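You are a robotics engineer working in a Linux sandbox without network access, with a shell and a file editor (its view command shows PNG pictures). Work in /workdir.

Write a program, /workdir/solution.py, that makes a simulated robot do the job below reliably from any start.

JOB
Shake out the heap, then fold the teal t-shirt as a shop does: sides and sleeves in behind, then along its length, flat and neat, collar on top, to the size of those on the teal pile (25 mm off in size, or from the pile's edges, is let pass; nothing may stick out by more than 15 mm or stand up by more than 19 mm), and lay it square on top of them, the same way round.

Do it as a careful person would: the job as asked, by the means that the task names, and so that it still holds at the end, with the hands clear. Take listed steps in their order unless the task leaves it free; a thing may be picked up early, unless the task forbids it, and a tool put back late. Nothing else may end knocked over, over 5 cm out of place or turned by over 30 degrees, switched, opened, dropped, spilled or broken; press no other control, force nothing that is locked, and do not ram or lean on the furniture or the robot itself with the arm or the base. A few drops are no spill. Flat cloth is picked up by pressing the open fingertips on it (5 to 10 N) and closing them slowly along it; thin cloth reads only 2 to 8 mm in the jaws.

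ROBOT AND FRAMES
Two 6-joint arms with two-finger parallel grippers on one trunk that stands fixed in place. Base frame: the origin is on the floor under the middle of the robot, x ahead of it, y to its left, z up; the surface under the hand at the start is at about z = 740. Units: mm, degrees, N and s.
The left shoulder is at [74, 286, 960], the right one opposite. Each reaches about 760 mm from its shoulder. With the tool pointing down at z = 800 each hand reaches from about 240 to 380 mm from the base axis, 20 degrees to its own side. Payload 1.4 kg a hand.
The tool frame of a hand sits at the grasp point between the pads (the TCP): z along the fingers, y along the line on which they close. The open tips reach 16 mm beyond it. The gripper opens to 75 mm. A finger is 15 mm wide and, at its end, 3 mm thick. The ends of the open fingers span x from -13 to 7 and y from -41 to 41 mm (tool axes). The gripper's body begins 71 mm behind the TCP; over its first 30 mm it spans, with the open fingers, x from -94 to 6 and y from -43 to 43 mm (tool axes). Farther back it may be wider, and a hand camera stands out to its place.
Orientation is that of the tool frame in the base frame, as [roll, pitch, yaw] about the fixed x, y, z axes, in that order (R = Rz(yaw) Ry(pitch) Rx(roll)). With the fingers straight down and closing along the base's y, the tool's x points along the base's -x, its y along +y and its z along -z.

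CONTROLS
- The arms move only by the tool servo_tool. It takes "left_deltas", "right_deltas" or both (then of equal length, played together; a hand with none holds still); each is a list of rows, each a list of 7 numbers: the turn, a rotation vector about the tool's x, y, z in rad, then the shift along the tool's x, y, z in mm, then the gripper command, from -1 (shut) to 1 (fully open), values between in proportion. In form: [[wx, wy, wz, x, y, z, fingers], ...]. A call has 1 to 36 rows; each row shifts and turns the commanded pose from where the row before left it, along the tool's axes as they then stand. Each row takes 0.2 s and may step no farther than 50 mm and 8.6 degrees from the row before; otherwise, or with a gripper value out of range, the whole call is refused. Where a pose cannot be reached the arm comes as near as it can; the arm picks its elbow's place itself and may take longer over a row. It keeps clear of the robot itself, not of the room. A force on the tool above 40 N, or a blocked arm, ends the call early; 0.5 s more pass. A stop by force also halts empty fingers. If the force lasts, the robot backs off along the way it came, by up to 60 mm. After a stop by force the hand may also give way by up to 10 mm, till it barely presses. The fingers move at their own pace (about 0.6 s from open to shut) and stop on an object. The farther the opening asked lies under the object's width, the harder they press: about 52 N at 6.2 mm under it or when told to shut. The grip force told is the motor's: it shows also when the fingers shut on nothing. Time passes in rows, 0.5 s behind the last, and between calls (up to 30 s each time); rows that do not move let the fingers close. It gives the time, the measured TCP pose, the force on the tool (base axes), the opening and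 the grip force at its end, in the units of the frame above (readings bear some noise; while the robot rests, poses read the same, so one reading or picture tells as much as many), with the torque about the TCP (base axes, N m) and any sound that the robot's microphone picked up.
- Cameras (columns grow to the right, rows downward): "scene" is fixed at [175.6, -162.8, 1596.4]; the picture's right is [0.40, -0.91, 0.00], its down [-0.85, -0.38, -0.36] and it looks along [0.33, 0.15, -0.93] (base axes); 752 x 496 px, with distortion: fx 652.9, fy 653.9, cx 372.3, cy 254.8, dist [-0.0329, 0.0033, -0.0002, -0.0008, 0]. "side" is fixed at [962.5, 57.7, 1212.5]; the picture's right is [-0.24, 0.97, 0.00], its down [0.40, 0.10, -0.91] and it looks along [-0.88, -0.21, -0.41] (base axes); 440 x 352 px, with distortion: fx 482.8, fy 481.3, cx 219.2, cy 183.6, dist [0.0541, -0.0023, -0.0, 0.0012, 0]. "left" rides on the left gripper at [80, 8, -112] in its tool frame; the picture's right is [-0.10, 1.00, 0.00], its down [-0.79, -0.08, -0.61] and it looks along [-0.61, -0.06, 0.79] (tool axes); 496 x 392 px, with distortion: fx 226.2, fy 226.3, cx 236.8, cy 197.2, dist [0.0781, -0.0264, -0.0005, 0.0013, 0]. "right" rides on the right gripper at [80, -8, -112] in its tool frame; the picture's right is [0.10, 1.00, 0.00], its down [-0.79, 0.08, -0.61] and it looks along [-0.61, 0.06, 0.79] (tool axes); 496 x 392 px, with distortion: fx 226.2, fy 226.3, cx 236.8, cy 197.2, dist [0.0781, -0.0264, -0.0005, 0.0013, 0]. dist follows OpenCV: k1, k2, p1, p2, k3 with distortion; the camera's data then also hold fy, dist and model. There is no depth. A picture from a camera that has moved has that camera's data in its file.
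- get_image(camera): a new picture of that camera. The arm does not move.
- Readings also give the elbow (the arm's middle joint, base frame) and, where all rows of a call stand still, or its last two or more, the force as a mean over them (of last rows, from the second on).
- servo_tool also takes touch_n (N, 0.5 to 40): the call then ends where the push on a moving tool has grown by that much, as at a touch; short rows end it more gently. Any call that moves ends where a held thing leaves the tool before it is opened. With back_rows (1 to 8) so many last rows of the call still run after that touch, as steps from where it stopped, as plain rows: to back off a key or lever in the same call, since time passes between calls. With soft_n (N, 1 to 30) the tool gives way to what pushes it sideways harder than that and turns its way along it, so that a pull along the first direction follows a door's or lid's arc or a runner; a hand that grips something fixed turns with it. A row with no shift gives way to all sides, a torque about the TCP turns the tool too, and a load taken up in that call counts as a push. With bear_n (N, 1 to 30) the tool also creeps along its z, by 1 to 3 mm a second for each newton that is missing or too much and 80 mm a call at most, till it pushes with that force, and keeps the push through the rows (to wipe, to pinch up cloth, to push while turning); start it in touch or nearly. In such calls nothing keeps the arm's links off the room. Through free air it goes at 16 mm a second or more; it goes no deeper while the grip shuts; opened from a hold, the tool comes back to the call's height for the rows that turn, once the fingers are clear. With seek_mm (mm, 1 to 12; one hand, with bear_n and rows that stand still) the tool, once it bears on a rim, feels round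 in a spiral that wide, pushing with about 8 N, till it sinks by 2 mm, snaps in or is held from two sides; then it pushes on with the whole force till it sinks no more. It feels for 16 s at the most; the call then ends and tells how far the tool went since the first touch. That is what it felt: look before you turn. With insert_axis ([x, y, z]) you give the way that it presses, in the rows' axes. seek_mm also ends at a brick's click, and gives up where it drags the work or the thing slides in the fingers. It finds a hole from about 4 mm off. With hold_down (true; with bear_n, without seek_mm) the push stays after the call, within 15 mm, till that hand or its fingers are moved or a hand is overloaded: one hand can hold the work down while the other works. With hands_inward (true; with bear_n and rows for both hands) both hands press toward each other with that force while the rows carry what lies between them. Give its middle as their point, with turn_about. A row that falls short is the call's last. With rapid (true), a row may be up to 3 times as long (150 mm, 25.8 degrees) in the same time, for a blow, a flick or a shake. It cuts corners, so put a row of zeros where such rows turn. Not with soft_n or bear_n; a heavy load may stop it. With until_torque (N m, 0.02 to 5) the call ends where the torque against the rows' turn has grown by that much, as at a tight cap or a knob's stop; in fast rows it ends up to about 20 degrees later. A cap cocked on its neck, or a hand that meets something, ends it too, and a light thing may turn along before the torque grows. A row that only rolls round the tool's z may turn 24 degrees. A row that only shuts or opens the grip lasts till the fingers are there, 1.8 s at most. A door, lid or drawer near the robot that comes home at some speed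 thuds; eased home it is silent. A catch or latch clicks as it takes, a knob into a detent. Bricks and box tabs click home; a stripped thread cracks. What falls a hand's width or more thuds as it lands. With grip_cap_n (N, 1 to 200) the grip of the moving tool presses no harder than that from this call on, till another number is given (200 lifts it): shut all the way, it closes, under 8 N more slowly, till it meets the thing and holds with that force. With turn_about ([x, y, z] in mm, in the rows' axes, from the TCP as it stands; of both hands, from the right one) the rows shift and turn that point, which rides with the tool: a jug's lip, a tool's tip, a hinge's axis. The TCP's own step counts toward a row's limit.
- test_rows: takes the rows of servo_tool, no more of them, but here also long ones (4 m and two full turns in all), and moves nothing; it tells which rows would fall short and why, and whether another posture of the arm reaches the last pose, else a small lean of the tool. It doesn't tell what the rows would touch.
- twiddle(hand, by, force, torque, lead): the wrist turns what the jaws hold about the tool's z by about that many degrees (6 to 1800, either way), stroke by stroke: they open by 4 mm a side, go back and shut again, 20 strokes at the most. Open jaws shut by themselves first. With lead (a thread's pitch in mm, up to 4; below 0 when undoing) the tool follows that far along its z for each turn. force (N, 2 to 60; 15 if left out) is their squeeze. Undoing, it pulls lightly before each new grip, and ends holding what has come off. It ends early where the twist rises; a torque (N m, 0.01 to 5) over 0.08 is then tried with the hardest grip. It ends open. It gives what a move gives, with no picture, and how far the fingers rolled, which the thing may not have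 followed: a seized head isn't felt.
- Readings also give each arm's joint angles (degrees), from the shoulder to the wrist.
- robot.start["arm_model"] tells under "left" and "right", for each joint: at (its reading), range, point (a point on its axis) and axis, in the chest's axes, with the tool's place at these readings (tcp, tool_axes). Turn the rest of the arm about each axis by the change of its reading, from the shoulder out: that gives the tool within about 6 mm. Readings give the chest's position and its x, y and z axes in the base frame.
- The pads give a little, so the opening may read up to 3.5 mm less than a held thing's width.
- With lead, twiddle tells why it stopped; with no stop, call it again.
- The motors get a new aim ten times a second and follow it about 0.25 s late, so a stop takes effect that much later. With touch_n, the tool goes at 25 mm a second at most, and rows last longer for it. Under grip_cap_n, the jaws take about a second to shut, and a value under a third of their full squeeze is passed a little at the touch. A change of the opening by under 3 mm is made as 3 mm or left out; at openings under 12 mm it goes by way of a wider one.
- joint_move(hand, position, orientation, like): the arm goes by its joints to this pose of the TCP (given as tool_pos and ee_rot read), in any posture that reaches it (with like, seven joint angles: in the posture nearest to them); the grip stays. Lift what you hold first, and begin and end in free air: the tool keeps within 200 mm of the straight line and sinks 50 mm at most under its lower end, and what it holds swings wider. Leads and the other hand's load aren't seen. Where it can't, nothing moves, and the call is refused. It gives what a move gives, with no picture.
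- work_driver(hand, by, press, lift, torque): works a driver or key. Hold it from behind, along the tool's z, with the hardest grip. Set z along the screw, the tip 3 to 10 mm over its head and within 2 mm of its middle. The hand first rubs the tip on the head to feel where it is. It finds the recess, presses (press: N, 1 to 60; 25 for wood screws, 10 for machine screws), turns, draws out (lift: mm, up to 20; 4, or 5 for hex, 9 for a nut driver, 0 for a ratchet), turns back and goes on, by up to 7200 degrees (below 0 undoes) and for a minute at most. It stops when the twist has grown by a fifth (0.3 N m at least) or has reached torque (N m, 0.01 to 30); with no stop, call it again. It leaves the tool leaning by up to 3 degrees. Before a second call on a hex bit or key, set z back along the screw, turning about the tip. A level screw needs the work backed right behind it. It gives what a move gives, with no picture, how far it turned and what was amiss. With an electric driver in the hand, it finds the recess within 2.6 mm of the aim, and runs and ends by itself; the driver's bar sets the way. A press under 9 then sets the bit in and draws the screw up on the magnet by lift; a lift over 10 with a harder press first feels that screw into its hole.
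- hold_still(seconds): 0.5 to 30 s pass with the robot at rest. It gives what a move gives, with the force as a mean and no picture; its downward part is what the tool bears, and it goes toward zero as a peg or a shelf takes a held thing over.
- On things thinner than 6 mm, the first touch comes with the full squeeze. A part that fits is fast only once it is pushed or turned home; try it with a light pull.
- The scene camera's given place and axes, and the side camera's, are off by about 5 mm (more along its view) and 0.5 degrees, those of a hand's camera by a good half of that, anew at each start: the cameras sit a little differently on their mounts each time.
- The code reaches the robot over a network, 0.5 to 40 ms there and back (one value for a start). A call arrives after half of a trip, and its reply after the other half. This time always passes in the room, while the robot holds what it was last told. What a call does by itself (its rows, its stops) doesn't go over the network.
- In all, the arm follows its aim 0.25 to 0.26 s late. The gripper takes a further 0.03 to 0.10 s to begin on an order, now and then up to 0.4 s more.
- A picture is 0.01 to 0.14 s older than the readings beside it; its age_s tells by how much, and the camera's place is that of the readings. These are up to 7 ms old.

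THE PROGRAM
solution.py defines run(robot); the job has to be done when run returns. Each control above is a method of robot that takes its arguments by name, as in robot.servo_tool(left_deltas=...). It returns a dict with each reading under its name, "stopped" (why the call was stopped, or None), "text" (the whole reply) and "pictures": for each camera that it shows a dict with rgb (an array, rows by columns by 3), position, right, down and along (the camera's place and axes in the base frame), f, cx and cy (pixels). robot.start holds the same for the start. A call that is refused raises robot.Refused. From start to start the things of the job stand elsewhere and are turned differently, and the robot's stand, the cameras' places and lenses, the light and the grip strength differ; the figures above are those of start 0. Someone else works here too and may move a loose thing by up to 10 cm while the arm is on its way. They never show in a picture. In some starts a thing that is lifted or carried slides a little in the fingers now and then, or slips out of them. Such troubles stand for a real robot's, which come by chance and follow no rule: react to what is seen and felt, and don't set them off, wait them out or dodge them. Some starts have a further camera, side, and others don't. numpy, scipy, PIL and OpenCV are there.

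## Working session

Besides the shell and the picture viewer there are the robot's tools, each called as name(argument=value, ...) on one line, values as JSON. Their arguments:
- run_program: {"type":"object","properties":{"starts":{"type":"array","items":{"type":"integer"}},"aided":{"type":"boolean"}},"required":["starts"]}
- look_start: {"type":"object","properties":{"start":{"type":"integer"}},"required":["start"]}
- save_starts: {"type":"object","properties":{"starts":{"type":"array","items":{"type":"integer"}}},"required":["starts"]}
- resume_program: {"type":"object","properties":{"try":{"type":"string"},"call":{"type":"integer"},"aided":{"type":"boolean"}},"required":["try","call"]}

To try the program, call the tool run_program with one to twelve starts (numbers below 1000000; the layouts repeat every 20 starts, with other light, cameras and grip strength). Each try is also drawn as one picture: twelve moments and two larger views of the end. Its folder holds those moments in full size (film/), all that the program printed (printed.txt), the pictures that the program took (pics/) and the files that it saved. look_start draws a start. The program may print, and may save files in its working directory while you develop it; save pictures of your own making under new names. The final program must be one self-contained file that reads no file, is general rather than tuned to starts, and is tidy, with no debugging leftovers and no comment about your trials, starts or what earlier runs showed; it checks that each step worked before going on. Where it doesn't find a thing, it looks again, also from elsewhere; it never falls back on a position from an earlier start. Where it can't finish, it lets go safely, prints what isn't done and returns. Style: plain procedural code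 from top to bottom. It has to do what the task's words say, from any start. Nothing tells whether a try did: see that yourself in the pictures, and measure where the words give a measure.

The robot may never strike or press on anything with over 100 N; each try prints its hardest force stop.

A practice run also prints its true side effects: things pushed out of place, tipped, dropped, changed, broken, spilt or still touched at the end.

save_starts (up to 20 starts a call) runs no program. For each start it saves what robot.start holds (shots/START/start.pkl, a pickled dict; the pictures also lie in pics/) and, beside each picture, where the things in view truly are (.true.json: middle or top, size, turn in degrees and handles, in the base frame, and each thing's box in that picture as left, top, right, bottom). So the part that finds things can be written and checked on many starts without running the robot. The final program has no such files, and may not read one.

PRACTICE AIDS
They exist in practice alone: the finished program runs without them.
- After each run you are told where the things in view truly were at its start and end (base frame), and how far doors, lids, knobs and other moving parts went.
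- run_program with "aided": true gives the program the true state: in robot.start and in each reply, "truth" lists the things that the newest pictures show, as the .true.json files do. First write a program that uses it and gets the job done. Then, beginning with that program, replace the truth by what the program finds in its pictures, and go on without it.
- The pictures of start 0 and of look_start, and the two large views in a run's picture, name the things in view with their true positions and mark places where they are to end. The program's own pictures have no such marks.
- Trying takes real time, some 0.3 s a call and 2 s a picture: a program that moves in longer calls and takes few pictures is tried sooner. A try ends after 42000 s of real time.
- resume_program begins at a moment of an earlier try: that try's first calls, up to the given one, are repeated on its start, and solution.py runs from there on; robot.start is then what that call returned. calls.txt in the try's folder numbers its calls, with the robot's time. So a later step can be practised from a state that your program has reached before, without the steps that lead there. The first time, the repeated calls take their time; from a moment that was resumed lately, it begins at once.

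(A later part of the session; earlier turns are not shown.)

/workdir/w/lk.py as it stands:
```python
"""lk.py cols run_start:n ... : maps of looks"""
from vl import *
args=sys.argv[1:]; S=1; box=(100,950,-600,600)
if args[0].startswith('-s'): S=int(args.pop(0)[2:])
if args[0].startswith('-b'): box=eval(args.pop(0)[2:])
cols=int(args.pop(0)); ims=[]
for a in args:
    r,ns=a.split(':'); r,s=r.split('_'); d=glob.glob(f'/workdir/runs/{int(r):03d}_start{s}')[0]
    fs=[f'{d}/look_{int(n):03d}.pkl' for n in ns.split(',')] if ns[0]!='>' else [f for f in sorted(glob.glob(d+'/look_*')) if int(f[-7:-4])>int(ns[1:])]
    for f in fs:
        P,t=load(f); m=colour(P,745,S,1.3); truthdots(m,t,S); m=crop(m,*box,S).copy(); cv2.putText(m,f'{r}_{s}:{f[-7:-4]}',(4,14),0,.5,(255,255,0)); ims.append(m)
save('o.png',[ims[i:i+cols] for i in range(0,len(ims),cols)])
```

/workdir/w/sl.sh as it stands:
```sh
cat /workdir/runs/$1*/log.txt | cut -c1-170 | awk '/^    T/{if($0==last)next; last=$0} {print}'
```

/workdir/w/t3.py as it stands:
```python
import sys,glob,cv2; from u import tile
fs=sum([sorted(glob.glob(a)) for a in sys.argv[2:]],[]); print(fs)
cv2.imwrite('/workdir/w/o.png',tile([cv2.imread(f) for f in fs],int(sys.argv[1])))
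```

```bash
cd /workdir/w; sh sl.sh 022;  python3 lk.py -s2 -b150,770,-450,480 1 '22_32:>0'; cp o.png t.png; python3 t3.py 3 ../runs/022_start32/snap* t.png
```

```text
#113 2r 155.9s 6R  |l 506,403,838 e4,0,12 F0,-1,1 w52.4 |r 478,-245,830 e2,-1,6 F1,0,0 w52.6
#114 1r 156.8s 2  |l 505,403,782 e4,0,8 F1,-0,0 w52.4 |r 479,-244,779 e2,0,6 F2,1,0 w52.6
#115 6r 158.0s 3  |l 504,402,759 e5,0,20 F0,0,6 w52.4 |r 478,-245,757 e3,-0,17 F-1,-1,8 w52.6
#116 18r 159.5s 1  |l 506,398,759 e7,-4,20 F-1,-1,8 w2.6 |r 484,-239,756 e8,6,17 F0,1,7 w3.6
{'left': array([510., 396.]), 'right': array([ 484.8, -238.1])}
#117 22r 161.7s 8R  |l 340,403,999 e1,-6,0 F2,-1,0 w2.5 |r 319,-240,997 e6,8,-3 F2,1,-0 w3.6
    T [[241, -232, 667], [351, -251, 889], [350, 297, 761], [377, 259, 741]] neck [305, 402, 908] open 0.29 top 1002.0
   at (170, 245) [array([340.8, 397.4, 985.6]), array([ 320.6, -237.2,  982.8])] [-6.0, 0.0]
#119 9r 162.7s 2  |l 358,401,954 e-2,-8,3 F-1,-2,-2 w2.5 |r 338,-240,960 e2,8,3 F0,2,0 w3.6
    T [[240, -211, 637], [383, -252, 847], [391, 288, 741], [377, 258, 742]] neck [328, 401, 867] open 0.33 top 960.0
   at (150, 200) [array([358. , 395.6, 943. ]), array([ 337.2, -237.9,  943.5])] [-12.0, -6.0]
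#120 11r 163.9s 3  |l 442,400,869 e1,-7,4 F-5,-2,-0 w2.5 |r 417,-241,876 e-2,6,3 F-6,1,-1 w3.6
    T [[226, -198, 629], [447, -253, 757], [394, 287, 741], [377, 258, 741]] neck [380, 406, 795] open 0.46 top 877.0
   at (70, 115) [array([441.2, 397. , 859.1]), array([ 412.9, -239.6,  857.9])] [-15.0, -12.0]
#122 9r 164.8s 1  |l 466,401,833 e1,-5,3 F-7,-3,0 w2.5 |r 442,-239,842 e-2,8,3 F-5,1,-0 w3.5
   at (45, 80) [array([465.8, 398.3, 823.3]), array([ 438.1, -238.2,  823. ])] [-15.0, -12.0]
#124 10r 165.8s 1  |l 489,403,807 e-1,-3,7 F-6,-2,-0 w2.5 |r 468,-238,812 e-1,8,3 F2,2,0 w3.6
   at (20, 50) [array([489. , 400.4, 796.7]), array([ 463.8, -237.7,  793.3])] [-12.0, -9.0]
#125 9r 166.6s 1  |l 509,404,769 e-1,-2,7 F2,-0,0 w2.5 |r 488,-238,773 e-1,8,4 F-6,1,1 w3.6
   at (0, 10) [array([509. , 401.6, 757.3]), array([ 483.9, -237.2,  754.5])] [-9.0, -9.0]
#127 35r 170.0s 14  |l 528,402,766 e0,-4,3 F3,0,1 w2.5 |r 508,-238,772 e0,8,4 F3,2,-0 w3.6
    T [[219, -227, 665], [483, -246, 742], [425, 274, 741], [384, 257, 741]] neck [420, 405, 742] open 0.59 top 768.0
   at (-20, 10) [array([529.9, 400.2, 753.5]), array([ 505.5, -237.6,  754.6])] [-3.0, -3.0]
#129 49r 173.9s 16  |l 593,403,775 e-2,-2,8 F-8,-3,1 w2.6 |r 572,-237,769 e-1,10,4 F-7,0,0 w3.5
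    T [[236, -251, 738], [555, -247, 741], [466, 275, 741], [423, 257, 741]] neck [483, 405, 742] open 0.66 top 768.0
   at (-90, 10) [array([598.1, 401.4, 758.6]), array([ 573.9, -236.1,  754.5])] [12.0, 12.0]
#131 12r 174.9s 1  |l 597,404,776 e2,-1,9 F-4,-1,-0 w29.6 |r 574,-240,768 e1,6,3 F1,0,0 w29.5
#132 12r 176.5s 5  |l 595,406,959 e2,-0,-0 F-5,-1,-1 w29.6 |r 568,-246,945 e-1,0,-6 F-4,-1,-2 w29.5
#133 2r 178.4s 6R  |l 335,260,1120 e1,-1,8 F0,-1,1 w29.6 |r 336,-302,1108 e-1,-2,-4 F1,0,-0 w29.5
#134 2r 180.7s 9R  |l 469,168,1037 e-2,-1,3 F-2,-1,0 w0.0 |r 351,-116,1104 e-0,-1,4 F0,-0,1 w0.0
#137 5r 184.4s 15R  |l 371,88,1202 e1,-3,-3 F1,-1,0 w0.0 |r 441,-521,1088 e-3,-1,0 F-2,1,-2 w0.0
#140 4r 186.9s 8R  |l 336,262,1114 e1,0,3 F1,0,1 w0.0 |r 337,-303,1111 e-0,-3,0 F0,-0,1 w0.0
LOOK 140
    T [[236, -252, 739], [555, -246, 741], [467, 274, 741], [423, 257, 741]] neck [482, 405, 742] open 0.66 top 765.0
['../runs/022_start32/snap_118_side.png', '../runs/022_start32/snap_121_side.png', '../runs/022_start32/snap_123_scene.png', '../runs/022_start32/snap_126_scene.png', '../runs/022_start32/snap_128_scene.png', '../runs/022_start32/snap_130_scene.png', 't.png']
```

View /workdir/w/o.png

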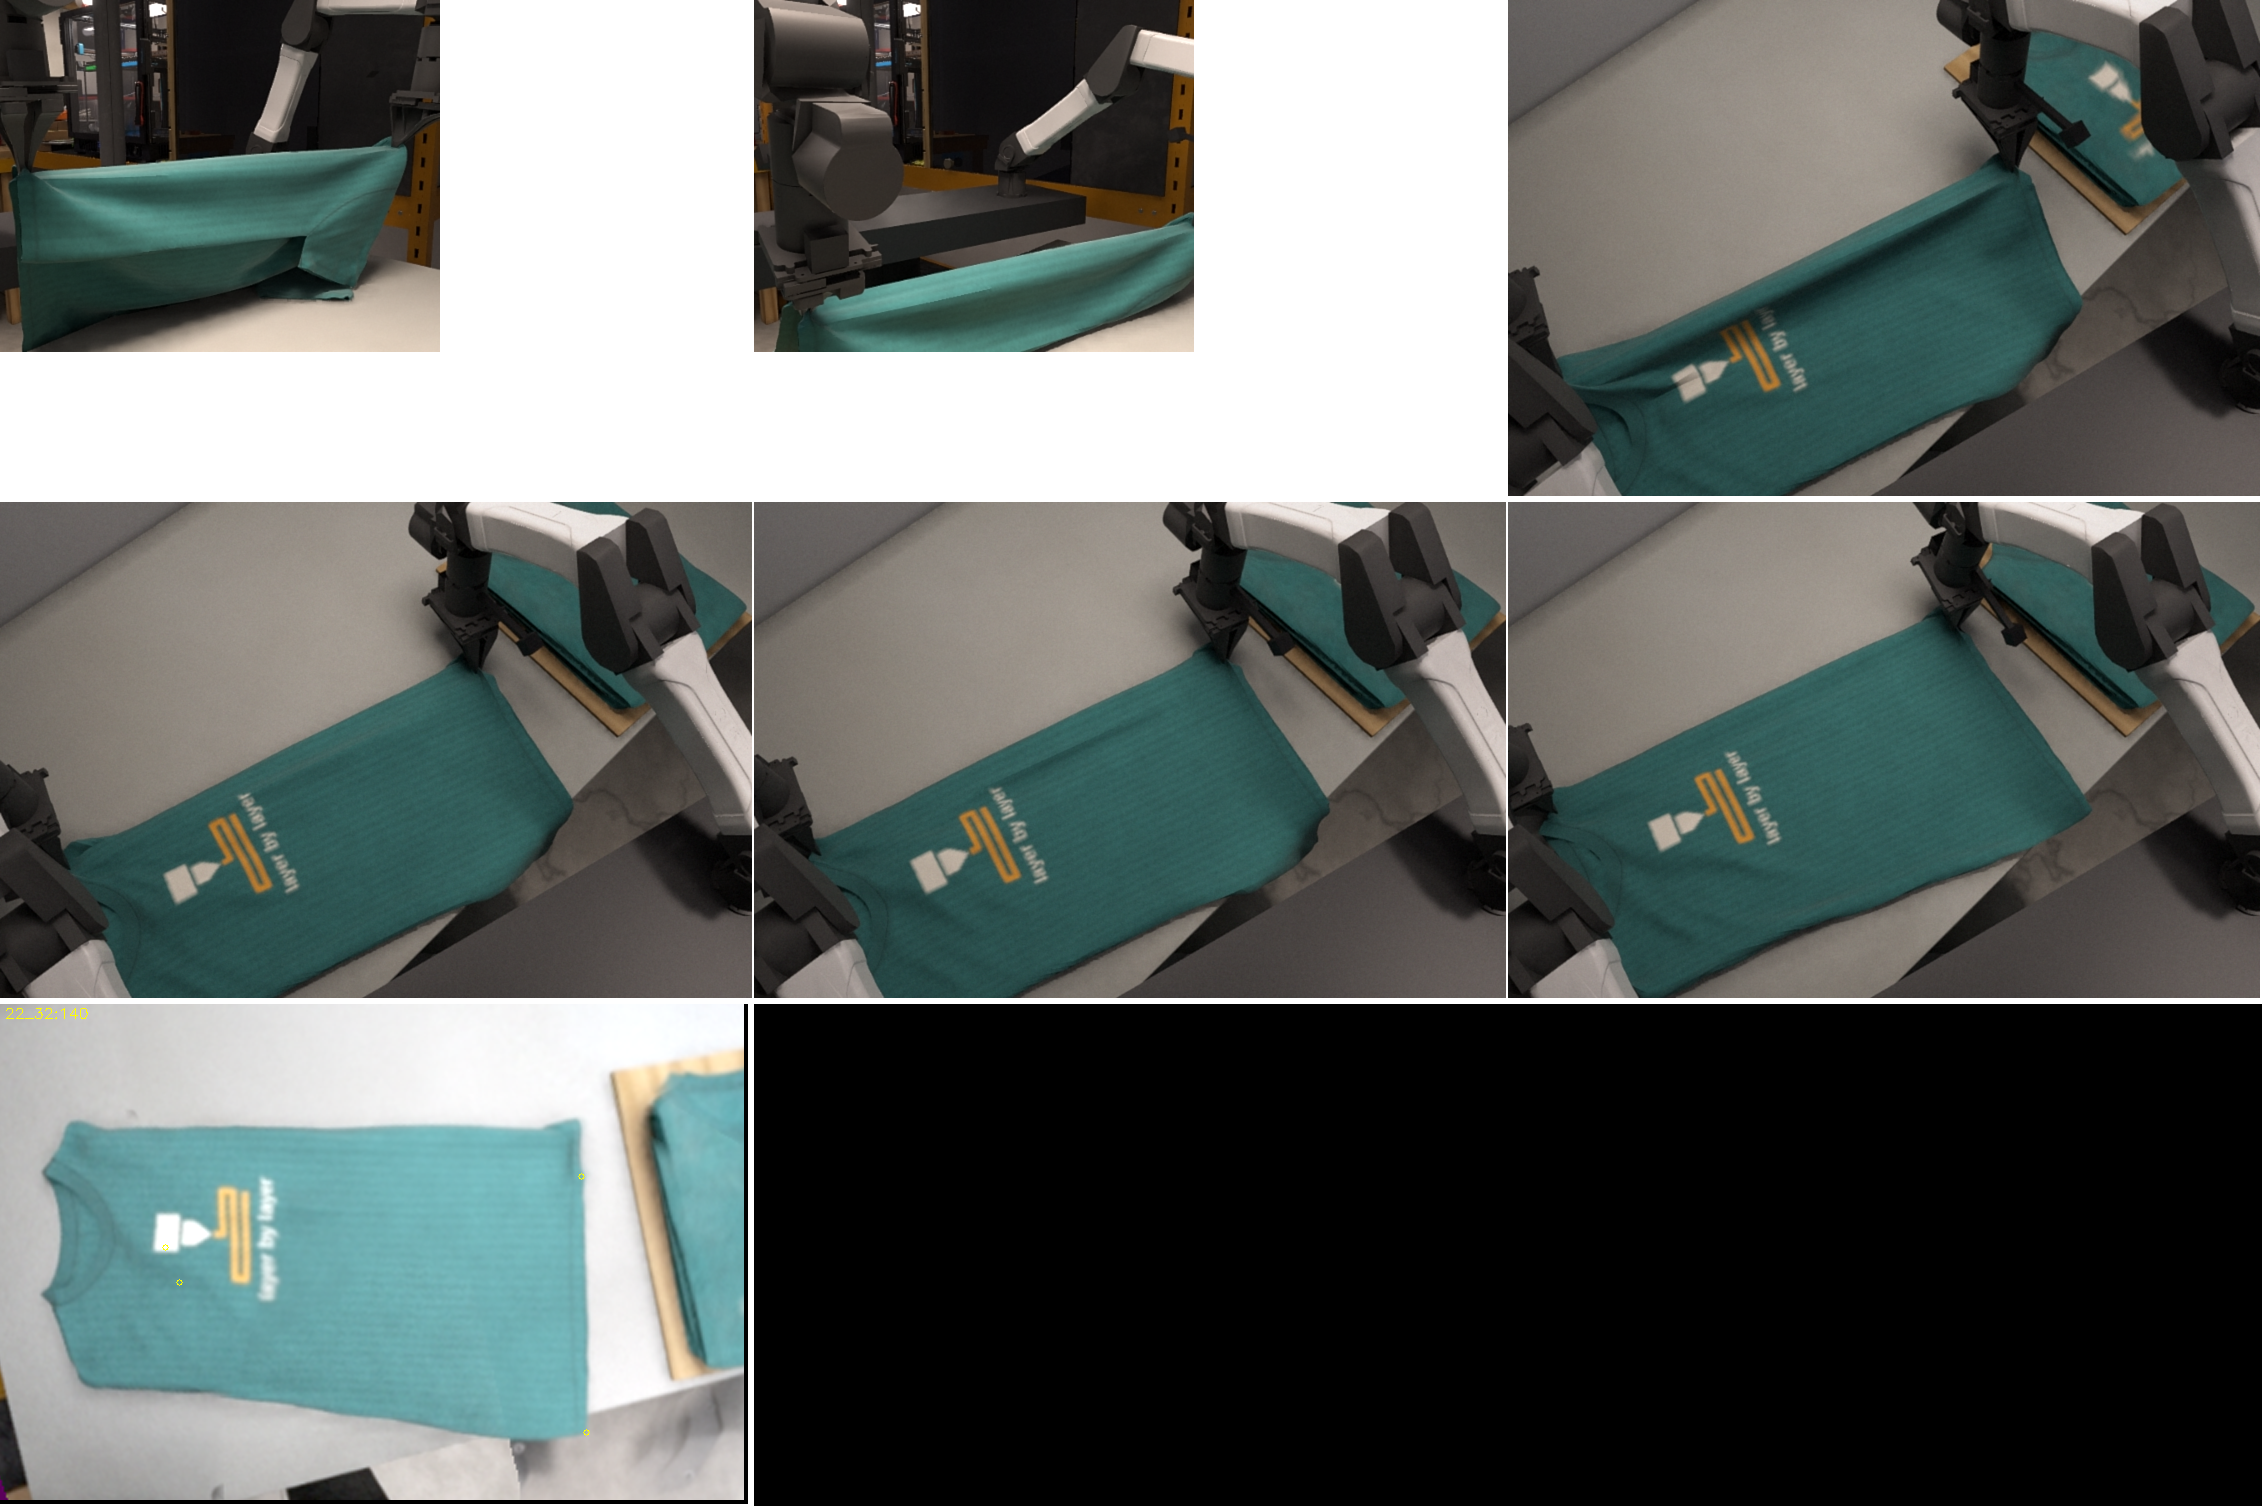

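```bash
cd /workdir && ls w w/parts && wc -l w/parts/*.py && cat w/parts/a_motion.py
```

```text
w:
__pycache__
cal0.png
cal1.py
cal13.png
cal19.png
cal3.png
cal4.png
cal7.png
cal9.pkl
cal_20.pkl
cal_21.pkl
cal_22.pkl
cal_24.pkl
cal_25.pkl
cal_27.pkl
cal_29.pkl
cal_32.pkl
cal_33.pkl
cal_34.pkl
cal_38.pkl
cal_39.pkl
dev.py
devlog.py
devrun.py
drv_full.py
ed.py
fake.py
jo10.pkl
jo9.pkl
kin.py
lg.py
lk.py
m_scene0.png
m_scene1.png
m_side.png
mk.py
mont.py
o.png
o1
o2
parts
parts_A
sight.pkl
sl.sh
surv.py
surv2.py
t.png
t1.py
t2.py
t3.py
t4.py
t5.py
t6.py
t7.py
t_bed.py
t_cal.py
t_fake.py
t_jo.py
t_jo2.py
t_jo3.py
t_jo4.py
t_jo5.py
t_jo6.py
t_jo7.py
t_jo8.py
t_m.py
t_ov.py
u.py
v.png
v1.png
v1.py
v2.png
v2.py
v3.py
v4.py
vl.py

w/parts:
__pycache__
a_motion.py
b_see.py
c_hands.py
d_shirt.py
  165 w/parts/a_motion.py
  299 w/parts/b_see.py
  205 w/parts/c_hands.py
  335 w/parts/d_shirt.py
 1004 total
import cv2
import numpy as np
from scipy import ndimage
from scipy.optimize import least_squares
from scipy.spatial.transform import Rotation

TABLE_Z = 740.0
HANDS = ("left", "right")
SIDE = {"left": 1.0, "right": -1.0}
UP = np.array([0.0, 0.0, 1.0])

# Joint ranges that are used (turntable, shoulder, elbow, wrist pitch, wrist yaw, roll).
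JOINT_LOW = np.array([-100, -80, 27, -84, -80, -115.0])
JOINT_HIGH = np.array([100, 112, 160, 85, 80, 115.0])
REST = {"left": (-8, -10, 85, 75, 0, 0), "right": (0, -10, 85, 75, 0, 0)}

robot = None
aim = {}        # hand -> [position, rotation, grip], as last commanded
readings = {}   # the newest readings
holding = set()   # the hands that hold cloth
# How things truly stand against their readings. For a hand: the six joints' offsets (degrees) and the
# arm's shift (mm); then, for every camera, its turn (degrees) and shift (mm) on its mount.
errors = {"left": np.zeros(15), "right": np.zeros(15), "scene": np.zeros(6)}


class Trouble(Exception):
    """A step did not work; the hands let go and the job is looked at anew."""


# ---------------------------------------------------------------- arm geometry

def unit(degrees):
    return np.array([np.cos(np.radians(degrees)), np.sin(np.radians(degrees))])


def bearing(v):
    return np.degrees(np.arctan2(v[1], v[0]))


def wrap(degrees):
    return (degrees + 180) % 360 - 180


def at_height(xy, z):
    return np.array([xy[0], xy[1], z], float)


def shoulder(hand):
    return np.array([60.0, 300.0 * SIDE[hand], 960.0])


def tool_axes(heading, tilt):
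    """Fingers down, swung up by tilt towards heading; the jaws close level and across it."""
    h, t = np.broadcast_arrays(np.radians(heading), np.radians(tilt))
    z = np.stack([np.sin(t) * np.cos(h), np.sin(t) * np.sin(h), -np.cos(t)], -1)
    y = np.stack([-np.sin(h), np.cos(h), np.zeros(h.shape)], -1)
    return np.stack([np.cross(y, z), y, z], -1)


def joints_for(hand, position, axes):
    """Joint angles for one pose, or for a stack of poses."""
    x, z = axes[..., 0], axes[..., 2]
    wrist = position - 166.2 * z - 44.4 * x - shoulder(hand)
    turn = np.arctan2(wrist[..., 1], wrist[..., 0])
    out = np.stack([np.cos(turn), np.sin(turn), np.zeros(turn.shape)], -1)
    yaw = np.arcsin(np.clip((z * np.cross(UP, out)).sum(-1), -1, 1))
    pitch = (np.arctan2((z * out).sum(-1), z[..., 2]) + np.pi / 2) % (2 * np.pi) - np.pi / 2
    r = np.hypot(wrist[..., 0], wrist[..., 1]) - 20 - 74 * np.sin(pitch)
    h = wrist[..., 2] - 74 * np.cos(pitch)
    bend = np.arccos(np.clip((r * r + h * h - 264 ** 2 - 252.3 ** 2) / (2 * 264 * 252.3), -1, 1))
    lift = np.arctan2(r, h) - np.arctan2(252.3 * np.sin(bend), 264 + 252.3 * np.cos(bend))
    elbow = bend + np.radians(13.76)
    x0 = np.cos(pitch)[..., None] * out - np.sin(pitch)[..., None] * UP
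    roll = np.arctan2((x * np.cross(z, x0)).sum(-1), (x * x0).sum(-1))
    return np.degrees(np.stack([turn, lift, elbow, pitch - lift - elbow, yaw, roll], -1))


def pose_for(hand, joints):
    turn, lift, elbow, wrist_pitch, yaw, roll = np.radians(joints)
    out = np.array([np.cos(turn), np.sin(turn), 0.0])
    pitch = lift + elbow + wrist_pitch
    upper, fore, last, x0 = (np.sin(a) * out + np.cos(a) * UP
                             for a in (lift, lift + elbow - np.radians(13.76), pitch, pitch + np.pi / 2))
    wrist = shoulder(hand) + 20 * out + 264 * upper + 252.3 * fore + 74 * last
    z = np.cos(yaw) * last + np.sin(yaw) * np.cross(UP, out)
    x = np.cos(roll) * x0 + np.sin(roll) * np.cross(z, x0)
    return wrist + 166.2 * z + 44.4 * x, np.stack([x, np.cross(z, x), z], 1)


def arm_shift(hand, error):
    """The arms are set up so that the joints' offsets do not move a hand that points down straight ahead."""
    ahead = np.array([0, 20, 108, 52, 0, 0.0])
    return error[6:9] + pose_for(hand, ahead)[0] - pose_for(hand, ahead + error[:6])[0]


def true_pose(hand, joints, error=None):
    error = errors[hand] if error is None else error
    position, axes = pose_for(hand, joints + error[:6])
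    return position + arm_shift(hand, error), axes


def true_joints(hand, position, axes):
    """The joint readings at which the tool truly has this pose."""
    return joints_for(hand, position - arm_shift(hand, errors[hand]), axes) - errors[hand][:6]


def in_range(joints):
    return ((joints >= JOINT_LOW) & (joints <= JOINT_HIGH)).all(-1)


# ---------------------------------------------------------------- moving

def measured(hand):
    return np.array(readings[hand + "_tool_pos"], float)


def adopt_measured(hand):
    aim[hand][0] = measured(hand)
    aim[hand][1] = Rotation.from_euler("xyz", readings[hand + "_ee_rot"], degrees=True).as_matrix()


def play(poses, grip=None):
    """Runs the hands through their poses, one a row, and checks that they got there."""
    count = len(next(iter(poses.values())))
    for first in range(0, count, 36):
        deltas = {}
        for hand, path in poses.items():
            rows = []
            for position, axes in path[first:first + 36]:
                last_position, last_axes, last_grip = aim[hand]
                aim[hand] = [position, axes, last_grip if grip is None or hand in holding else grip]
                rows.append([*Rotation.from_matrix(last_axes.T @ axes).as_rotvec(),
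                             *(last_axes.T @ (position - last_position)), aim[hand][2]])
            deltas[hand + "_deltas"] = np.array(rows, float).tolist()
        steps = np.vstack(list(deltas.values()))
        rapid = bool(np.linalg.norm(steps[:, 3:6], axis=1).max() > 49
                     or np.linalg.norm(steps[:, :3], axis=1).max() > np.radians(8.4))
        reply = robot.servo_tool(rapid=rapid, **deltas)
        readings.update(reply)
        astray = any(np.linalg.norm(measured(hand) - aim[hand][0]) > 70 for hand in poses)
        if reply["stopped"] or astray or "out of reach" in reply["text"]:
            for hand in poses:
                adopt_measured(hand)
            raise Trouble(reply["stopped"] or "an arm fell short of its aim")
        for hand in holding:
            if readings[hand + "_grip_width"] < 0.5:
                raise Trouble(f"the {hand} hand has lost the cloth")


def sweep(routes, pace=100, grip=None, rest=0):
    """Moves the hands together through lists of joint angles, at most pace mm a row."""
    current = {hand: joints_for(hand, *aim[hand][:2]) for hand in routes}
    poses = {hand: [] for hand in routes}
    for leg in zip(*routes.values()):
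        goal = dict(zip(routes, np.array(leg, float)))
        count = 1
        for hand in routes:
            samples = [pose_for(hand, q) for q in np.linspace(current[hand], goal[hand], 7)]
            for (p0, r0), (p1, r1) in zip(samples, samples[1:]):
                turn = np.degrees(Rotation.from_matrix(r0.T @ r1).magnitude())
                count = max(count, int(np.ceil(6 * max(np.linalg.norm(p1 - p0) / pace, turn / 20))))
        for hand in routes:
            poses[hand] += [pose_for(hand, q) for q in np.linspace(current[hand], goal[hand], count + 1)[1:]]
        current = goal
    play({hand: path + path[-1:] * rest for hand, path in poses.items()}, grip)
```

```bash
cd /workdir && cat w/parts/b_see.py
```

```text
from a_motion import *
# ---------------------------------------------------------------- outlines on the table

TABLE_SIZE = (800.0, 1400.0)
BOARD_SIZE = (392.0, 322.0)
PILE_SIZE = (372.0, 286.0)
PILE_Z = TABLE_Z + 47
# Landmarks: their size, the layer of a picture that shows their edge, its height and its least step.
TABLE = {"table": (TABLE_SIZE, "light", TABLE_Z, 0.12)}
BOARD = {"board": (BOARD_SIZE, "wood", TABLE_Z + 5, 0.35)}

# The map of the table top: cell size, and the place of every cell.
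CELL = 2.5
MAP_ORIGIN = np.array([50.0, -1000.0])
MAP_XY = MAP_ORIGIN + CELL * np.moveaxis(np.mgrid[:440, :640], 0, -1)


def rectangle(length, width):
    return np.array([(-1, -1), (1, -1), (1, 1), (-1, 1), (-1, -1)]) * (length / 2, width / 2)


def turned(points, degrees):
    c, s = unit(degrees)
    return np.asarray(points, float) @ np.array([[c, s], [-s, c]])


def placed(points, pose):
    """From a thing's own frame to the base frame; pose is x, y and turn."""
    return turned(points, pose[2]) + pose[:2]


def local(points, pose):
    return turned(np.asarray(points, float) - pose[:2], -pose[2])


def inside(points, pose, size, margin=0):
    return (np.abs(local(points, pose)) < np.array(size) / 2 - margin).all(-1)


def beads(corners, spacing):
    """Points along a counter-clockwise line of corners, and their outward normals."""
    points, normals = [], []
    for a, b in zip(corners[:-1], corners[1:]):
        length = np.linalg.norm(b - a)
        count = max(1, round(length / spacing))
        points += [a + (b - a) * (k + 0.5) / count for k in range(count)]
        normals += [turned((b - a) / length, -90)] * count
    return np.array(points), np.array(normals)


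def on_map(field, points):
    cells = (np.asarray(points, float) - MAP_ORIGIN) / CELL
    return ndimage.map_coordinates(np.asarray(field, np.float32), np.moveaxis(cells, -1, 0).reshape(2, -1),
                                   order=1).reshape(cells.shape[:-1])


def slopes_of(field, band):
    """The field's gradient on a map of half the size, smoothed over band mm; nan counts as no slope."""
    slopes = np.gradient(cv2.GaussianBlur(np.asarray(field, np.float32), (5, 5), 1)[::2, ::2])
    return np.array([cv2.GaussianBlur(np.nan_to_num(slope), (0, 0), band / CELL / 2) for slope in slopes])


def best_poses(slopes, points, normals, turns):
    """For each turn, the place where a field falls off most across the outline; best first."""
    shape = (384, 480)
    spectra = np.fft.rfft2(slopes, shape)
    found = []
    for turn in turns:
        cells = np.round(turned(points, turn) / (2 * CELL)).astype(int) % shape
        kernel = np.zeros((2, *shape), np.float32)
        np.add.at(kernel, (slice(None), *cells.T), -turned(normals, turn).T)
        score = np.fft.irfft2((spectra * np.fft.rfft2(kernel).conj()).sum(0), shape)
        score = score[:slopes.shape[1], :slopes.shape[2]]
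        cell = np.unravel_index(score.argmax(), score.shape)
        found.append((score[cell], np.array([*(MAP_ORIGIN + 2 * CELL * np.array(cell)), turn])))
    return [pose for _, pose in sorted(found, key=lambda item: -item[0])]


def edge_offsets(value_at, points, normals, reach, least):
    """How far along each normal the value falls most steeply; nan where it does not."""
    steps = np.arange(-reach - 4, reach + 4.01, 1.0)
    values = value_at(points[:, None] + normals[:, None] * steps[:, None])
    falls = ndimage.gaussian_filter1d(values[:, :-8] - values[:, 8:], 1.5, axis=1)
    best = np.nan_to_num(falls).argmax(1)
    sure = (falls[np.arange(len(best)), best] > least) & (best > 0) & (best < falls.shape[1] - 1)
    return np.where(sure, steps[best + 4], np.nan)


def settle(field, points, normals, pose, reaches=(25, 12, 8)):
    """Draws an outline onto the field's edge; gives the pose and what is left at each point."""
    def offsets(reach):
        return edge_offsets(lambda p: on_map(field, p), placed(points, pose), turned(normals, pose[2]), reach, 0.3)

    pose = np.array(pose, float)
    for reach in reaches:
        off = offsets(reach)
        sure = np.isfinite(off)
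        if sure.sum() < 5:
            break
        across = turned(normals[sure], pose[2])
        goal = placed(points[sure], pose) + across * off[sure, None]
        pose = pose + least_squares(
            lambda step: np.r_[((placed(points[sure], pose + step) - goal) * across).sum(1), 0.05 * step],
            np.zeros(3), loss="cauchy", f_scale=reach / 3).x
    return pose, offsets(30)


# ---------------------------------------------------------------- seeing

# Two postures of both arms; their four pictures cover the part of the table that is in reach.
VIEWS = ({"left": (2, 25, 79, 71, -43, -100), "right": (52, -2, 91, 74, -28, -106)},
         {"left": (-55, 3, 69, 79, 37, 110), "right": (-16, 24, 60, 82, -24, -110)})
# Lower views, like the stances of the work, that serve to calibrate the arms: left x, y, heading, tilt.
NEAR_VIEWS = ((300, 300, 0, 0), (600, 300, 0, 30), (300, 200, 60, 0), (350, 330, -70, 0))
# What the shut gripper hides of its own camera's picture, in focal lengths from the centre.
GRIPPER_SHADOW = np.array([(-0.08, -0.22), (0.08, -0.22), (0.38, 0.22), (0.44, 0.41), (0.86, 0.45),
                           (0.86, 1.5), (-0.86, 1.5), (-0.86, 0.45), (-0.44, 0.41), (-0.38, 0.22)])
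BEAM = (160.0, 440.0, 900.0)   # how far the robot's own beam reaches ahead, sideways and up

# How large each part of a camera's error is likely to be.
HAND_SPREAD = np.array([0.5, 0.5, 0.5, 3.5, 1.5, 3.5, 2.5, 2.5, 2.5, 0.3, 0.3, 0.3, 2, 2, 2.5])
SPREAD = {"left": HAND_SPREAD, "right": HAND_SPREAD, "scene": np.array([0.35, 0.35, 0.35, 3.5, 3.5, 3.5])}

world = {}   # the poses of the table, the board and the pile, as last seen


def prepare(picture, camera, joints=None):
    """Adds to a picture its brightness, tealness and woodness, and how far each pixel is from its rims."""
    rgb = picture["rgb"].astype(np.float32)
    clear = np.ones(rgb.shape[:2], np.uint8)
    if camera in HANDS:
        shadow = GRIPPER_SHADOW * picture["f"] + (picture["cx"], picture["cy"])
        cv2.fillPoly(clear, [shadow.round().astype(np.int32)], 0)
    bright, spread = rgb.mean(2), np.ptp(rgb, axis=2)
    plain = (clear > 0) & (spread < 0.35 * bright)
    white = np.median(rgb[plain & (bright >= np.percentile(bright[plain], 60))], axis=0)
    red, green, blue = np.moveaxis(cv2.GaussianBlur(rgb / white, (0, 0), 0.6), -1, 0)
    light = np.log((red + green + blue) / 3 + 0.05)
    teal = np.clip((np.minimum(green, 1.15 * blue) - red) / (green + red + 0.08) / 0.27, 0, 1)
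    return {**picture, "camera": camera, "joints": joints,
            "colour": np.dstack([red, green, blue]),
            "light": light, "teal": teal,
            "cloth": np.where((teal < 0.4) & (light < -1.1), np.float32("nan"), teal),
            "wood": np.clip((red - blue) / (red + blue + 0.15) / 0.27, 0, 1),
            "clear": cv2.distanceTransform(np.pad(clear, 1), cv2.DIST_L2, 3)[1:-1, 1:-1]}


def eye(picture, error=None):
    """True place and axes of the camera that took a picture."""
    camera = picture["camera"]
    error = errors[camera] if error is None else error
    place, axes = np.array(picture["position"]), np.array([picture["right"], picture["down"], picture["along"]]).T
    if camera in HANDS:
        read_tool, read_axes = pose_for(camera, picture["joints"])
        true_tool, true_axes = true_pose(camera, picture["joints"], error)
        turn = true_axes @ read_axes.T
        place, axes = true_tool + turn @ (place - read_tool), turn @ axes
    return place + axes @ error[-3:], axes @ cv2.Rodrigues(np.radians(error[-6:-3]))[0]


def in_picture(picture, layer, points, z, error=None):
    """A layer of the picture at points of a level plane; nan where these are not in view."""
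    place, axes = eye(picture, error)
    rays = (points - place[:2]) @ axes[:2] + (z - place[2]) * axes[2]
    x, y = np.moveaxis(np.clip(rays[..., :2] / np.maximum(rays[..., 2:], 1), -1.4, 1.4), -1, 0)
    k1, k2, p1, p2, k3 = picture["dist"]
    r2 = x * x + y * y
    scale = 1 + k1 * r2 + k2 * r2 ** 2 + k3 * r2 ** 3
    u = (picture["f"] * (x * scale + 2 * p1 * x * y + p2 * (r2 + 2 * x * x)) + picture["cx"]).astype(np.float32)
    v = (picture["fy"] * (y * scale + p1 * (r2 + 2 * y * y) + 2 * p2 * x * y) + picture["cy"]).astype(np.float32)
    passing = place[:2] + (points - place[:2]) * (place[2] - BEAM[2]) / (place[2] - z)
    hidden = (passing[..., 0] < BEAM[0]) & (np.abs(passing[..., 1]) < BEAM[1])
    values = cv2.remap(picture[layer], u, v, cv2.INTER_LINEAR)
    values[hidden | (r2 > 1.95) | (cv2.remap(picture["clear"], u, v, cv2.INTER_LINEAR) < 2)] = np.nan
    return values


def chart(pictures, layer, z, past_pile=False):
    """Maps a layer at height z, each cell mostly from the picture that sees it best; nan where none does."""
    total, weights = 0, 0
    for picture in pictures:
        place, _ = eye(picture)
        slant = np.linalg.norm(MAP_XY - place[:2], axis=-1) / (place[2] - z)
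        margin = np.nan_to_num(in_picture(picture, "clear", MAP_XY, z))
        values = in_picture(picture, layer, MAP_XY, z)
        weight = np.minimum(margin / 15, 1) ** 2 / (0.4 + slant ** 2) ** 4
        if past_pile:
            for height in (z, PILE_Z):
                passing = place[:2] + (MAP_XY - place[:2]) * (place[2] - height) / (place[2] - z)
                weight *= ~inside(passing, world["board"], BOARD_SIZE, -5)
        weight = (weight[..., None] if values.ndim == 3 else weight) * np.isfinite(values)
        total, weights = total + weight * np.nan_to_num(values), weights + weight
    return (total / np.where(weights > 1e-8, weights, np.nan)).astype(np.float32)


def sightings(picture, landmarks, reach):
    """Rays to where a picture shows the landmarks' edges, with the points of the edges that they belong to."""
    place, axes = eye(picture)
    for name, (size, layer, z, least) in landmarks.items():
        points, normals = beads(rectangle(*size), 12)
        where, across = placed(points, world[name]), turned(normals, world[name][2])
        off = edge_offsets(lambda p: in_picture(picture, layer, p, z), where, across, reach, least)
        rays = np.c_[where + across * off[:, None], np.full(len(off), z)] - place
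        pixel = np.maximum((rays ** 2).sum(1) / (place[2] - z) / 230, 1.2)
        shaded = (normals[:, 0] > 0.5) & (name == "table")   # the wall's shadow blurs the far edge
        sure = pixel < 9
        yield name, z, rays[sure] @ axes, points[sure], normals[sure], (pixel + 12 * shaded)[sure]


def align(pictures, landmarks, reaches, cameras=()):
    """Adjusts the landmarks' poses, and these cameras' errors, till all pictures agree on the landmarks' edges."""
    unknowns = {**{camera: errors[camera] for camera in cameras}, **{name: world[name] for name in landmarks}}
    state = np.concatenate(list(unknowns.values()))
    cuts = np.cumsum([len(value) for value in unknowns.values()])[:-1]
    prior = np.diag(np.concatenate([SPREAD[camera] ** -2 for camera in cameras] + [np.zeros(3 * len(landmarks))]))

    def misfit(values):
        trial, terms = dict(zip(unknowns, np.split(values, cuts))), []
        for picture, edges in zip(pictures, seen):
            place, axes = eye(picture, trial.get(picture["camera"]))
            for name, z, rays, points, normals, pixel in edges:
                rays = rays @ axes.T
                hits = place[:2] + rays[:, :2] * (z - place[2]) / rays[:, 2:]
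                terms.append(((local(hits, trial[name]) - points) * normals).sum(1) / pixel)
        return np.concatenate(terms)

    for reach in reaches:
        seen = [list(sightings(picture, landmarks, reach)) for picture in pictures]
        off = misfit(state)
        slopes = np.array([misfit(state + nudge) - off for nudge in 0.01 * np.eye(len(state))]).T / 0.01
        step = np.zeros(len(state))
        for tolerance in np.geomspace(reach / 3, max(0.5, reach / 12), 12):
            weighted = slopes.T * 0.3 / tolerance ** 2 / (1 + ((off + slopes @ step) / tolerance) ** 2)
            step = -np.linalg.solve(weighted @ slopes + prior + 1e-3 * np.eye(len(state)),
                                    weighted @ off + prior @ state)
        state = state + step
        for name, value in zip(unknowns, np.split(state, cuts)):
            (errors if name in errors else world)[name] = value


def best_wrist(pictures, landmarks):
    """Tries all likely offsets of a wrist and gives those that show the landmarks' edges best."""
    trials = np.mgrid[-9:9.1:1, -4:4.1:1, -10:10.1:1.25].reshape(3, -1).T @ np.eye(3, len(HAND_SPREAD), 3)
    oddness = ((trials / HAND_SPREAD) ** 2).sum(1)
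    trials, score = trials[oddness < 10], -oddness[oddness < 10] / 4
    for name, (size, layer, z, least) in landmarks.items():
        points, normals = beads(rectangle(*size), 25)
        where, across = placed(points, world[name]), turned(normals, world[name][2])
        line = where[:, None] + across[:, None] * np.array([-35, -12, 12])[:, None]
        for index, trial in enumerate(trials):
            for picture in pictures:
                deep, inside, outside = in_picture(picture, layer, line, z, trial).T
                score[index] += np.nansum(np.clip((inside - outside) / least, 0, 2) * (deep > outside))
    return trials[score.argmax()]


def calibrate(high, low):
    """Finds the table, the board, and how the arms and cameras truly stand against their readings."""
    slopes = sum(slopes_of(in_picture(picture, "light", MAP_XY, TABLE_Z), 20) for picture in high)
    world["table"] = best_poses(slopes, *beads(rectangle(*TABLE_SIZE), 20), range(-30, 31, 2))[0]
    align(high, TABLE, (80, 60, 40, 20), errors)
    slopes = sum(slopes_of(in_picture(picture, "teal", MAP_XY, PILE_Z), 15) for picture in high)
    world["board"] = best_poses(slopes, *beads(rectangle(*PILE_SIZE), 10), range(-44, 45, 2))[0]
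    align(high, TABLE | BOARD, (35, 20), errors)
    for hand in HANDS:
        errors[hand] = best_wrist([picture for picture in high if picture["camera"] == hand], TABLE | BOARD)
    align(high + low, TABLE | BOARD, (30, 25, 20, 12, 8, 6, 6), errors)


def find_board(pictures):
    wood = np.where(inside(MAP_XY, world["table"], TABLE_SIZE, -40), chart(pictures, "wood", TABLE_Z + 5), np.nan)
    world["board"] = best_poses(slopes_of(wood, 5), *beads(rectangle(*BOARD_SIZE), 10), range(-44, 45, 2))[0]
    align(pictures, BOARD, (15, 8, 6))


def take_picture(camera):
    joints = joints_for(camera, *aim[camera][:2]) if camera in HANDS else None
    return prepare(robot.get_image(camera=camera)["pictures"][camera], camera, joints)


def look(hands=HANDS):
    """Pictures of the table from above, by the cameras of these empty hands."""
    pictures = []
    for view in VIEWS:
        sweep({hand: [view[hand]] for hand in hands}, grip=-1, rest=1)
        pictures += [take_picture(hand) for hand in hands]
    sweep({hand: [REST[hand]] for hand in hands})
    return pictures


def find_bearings():
    """Looks from above and from nearby, and calibrates by what is seen."""
    high, low = [take_picture("scene")] + look(), []
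    for x, y, heading, tilt in NEAR_VIEWS:
        sweep({hand: [joints_for(hand, np.array([x, y * SIDE[hand], 940.0]), tool_axes(heading * SIDE[hand], tilt))]
               for hand in HANDS}, rest=1)
        low += [take_picture(hand) for hand in HANDS]
    sweep({hand: [REST[hand]] for hand in HANDS})
    calibrate(high, low)
```

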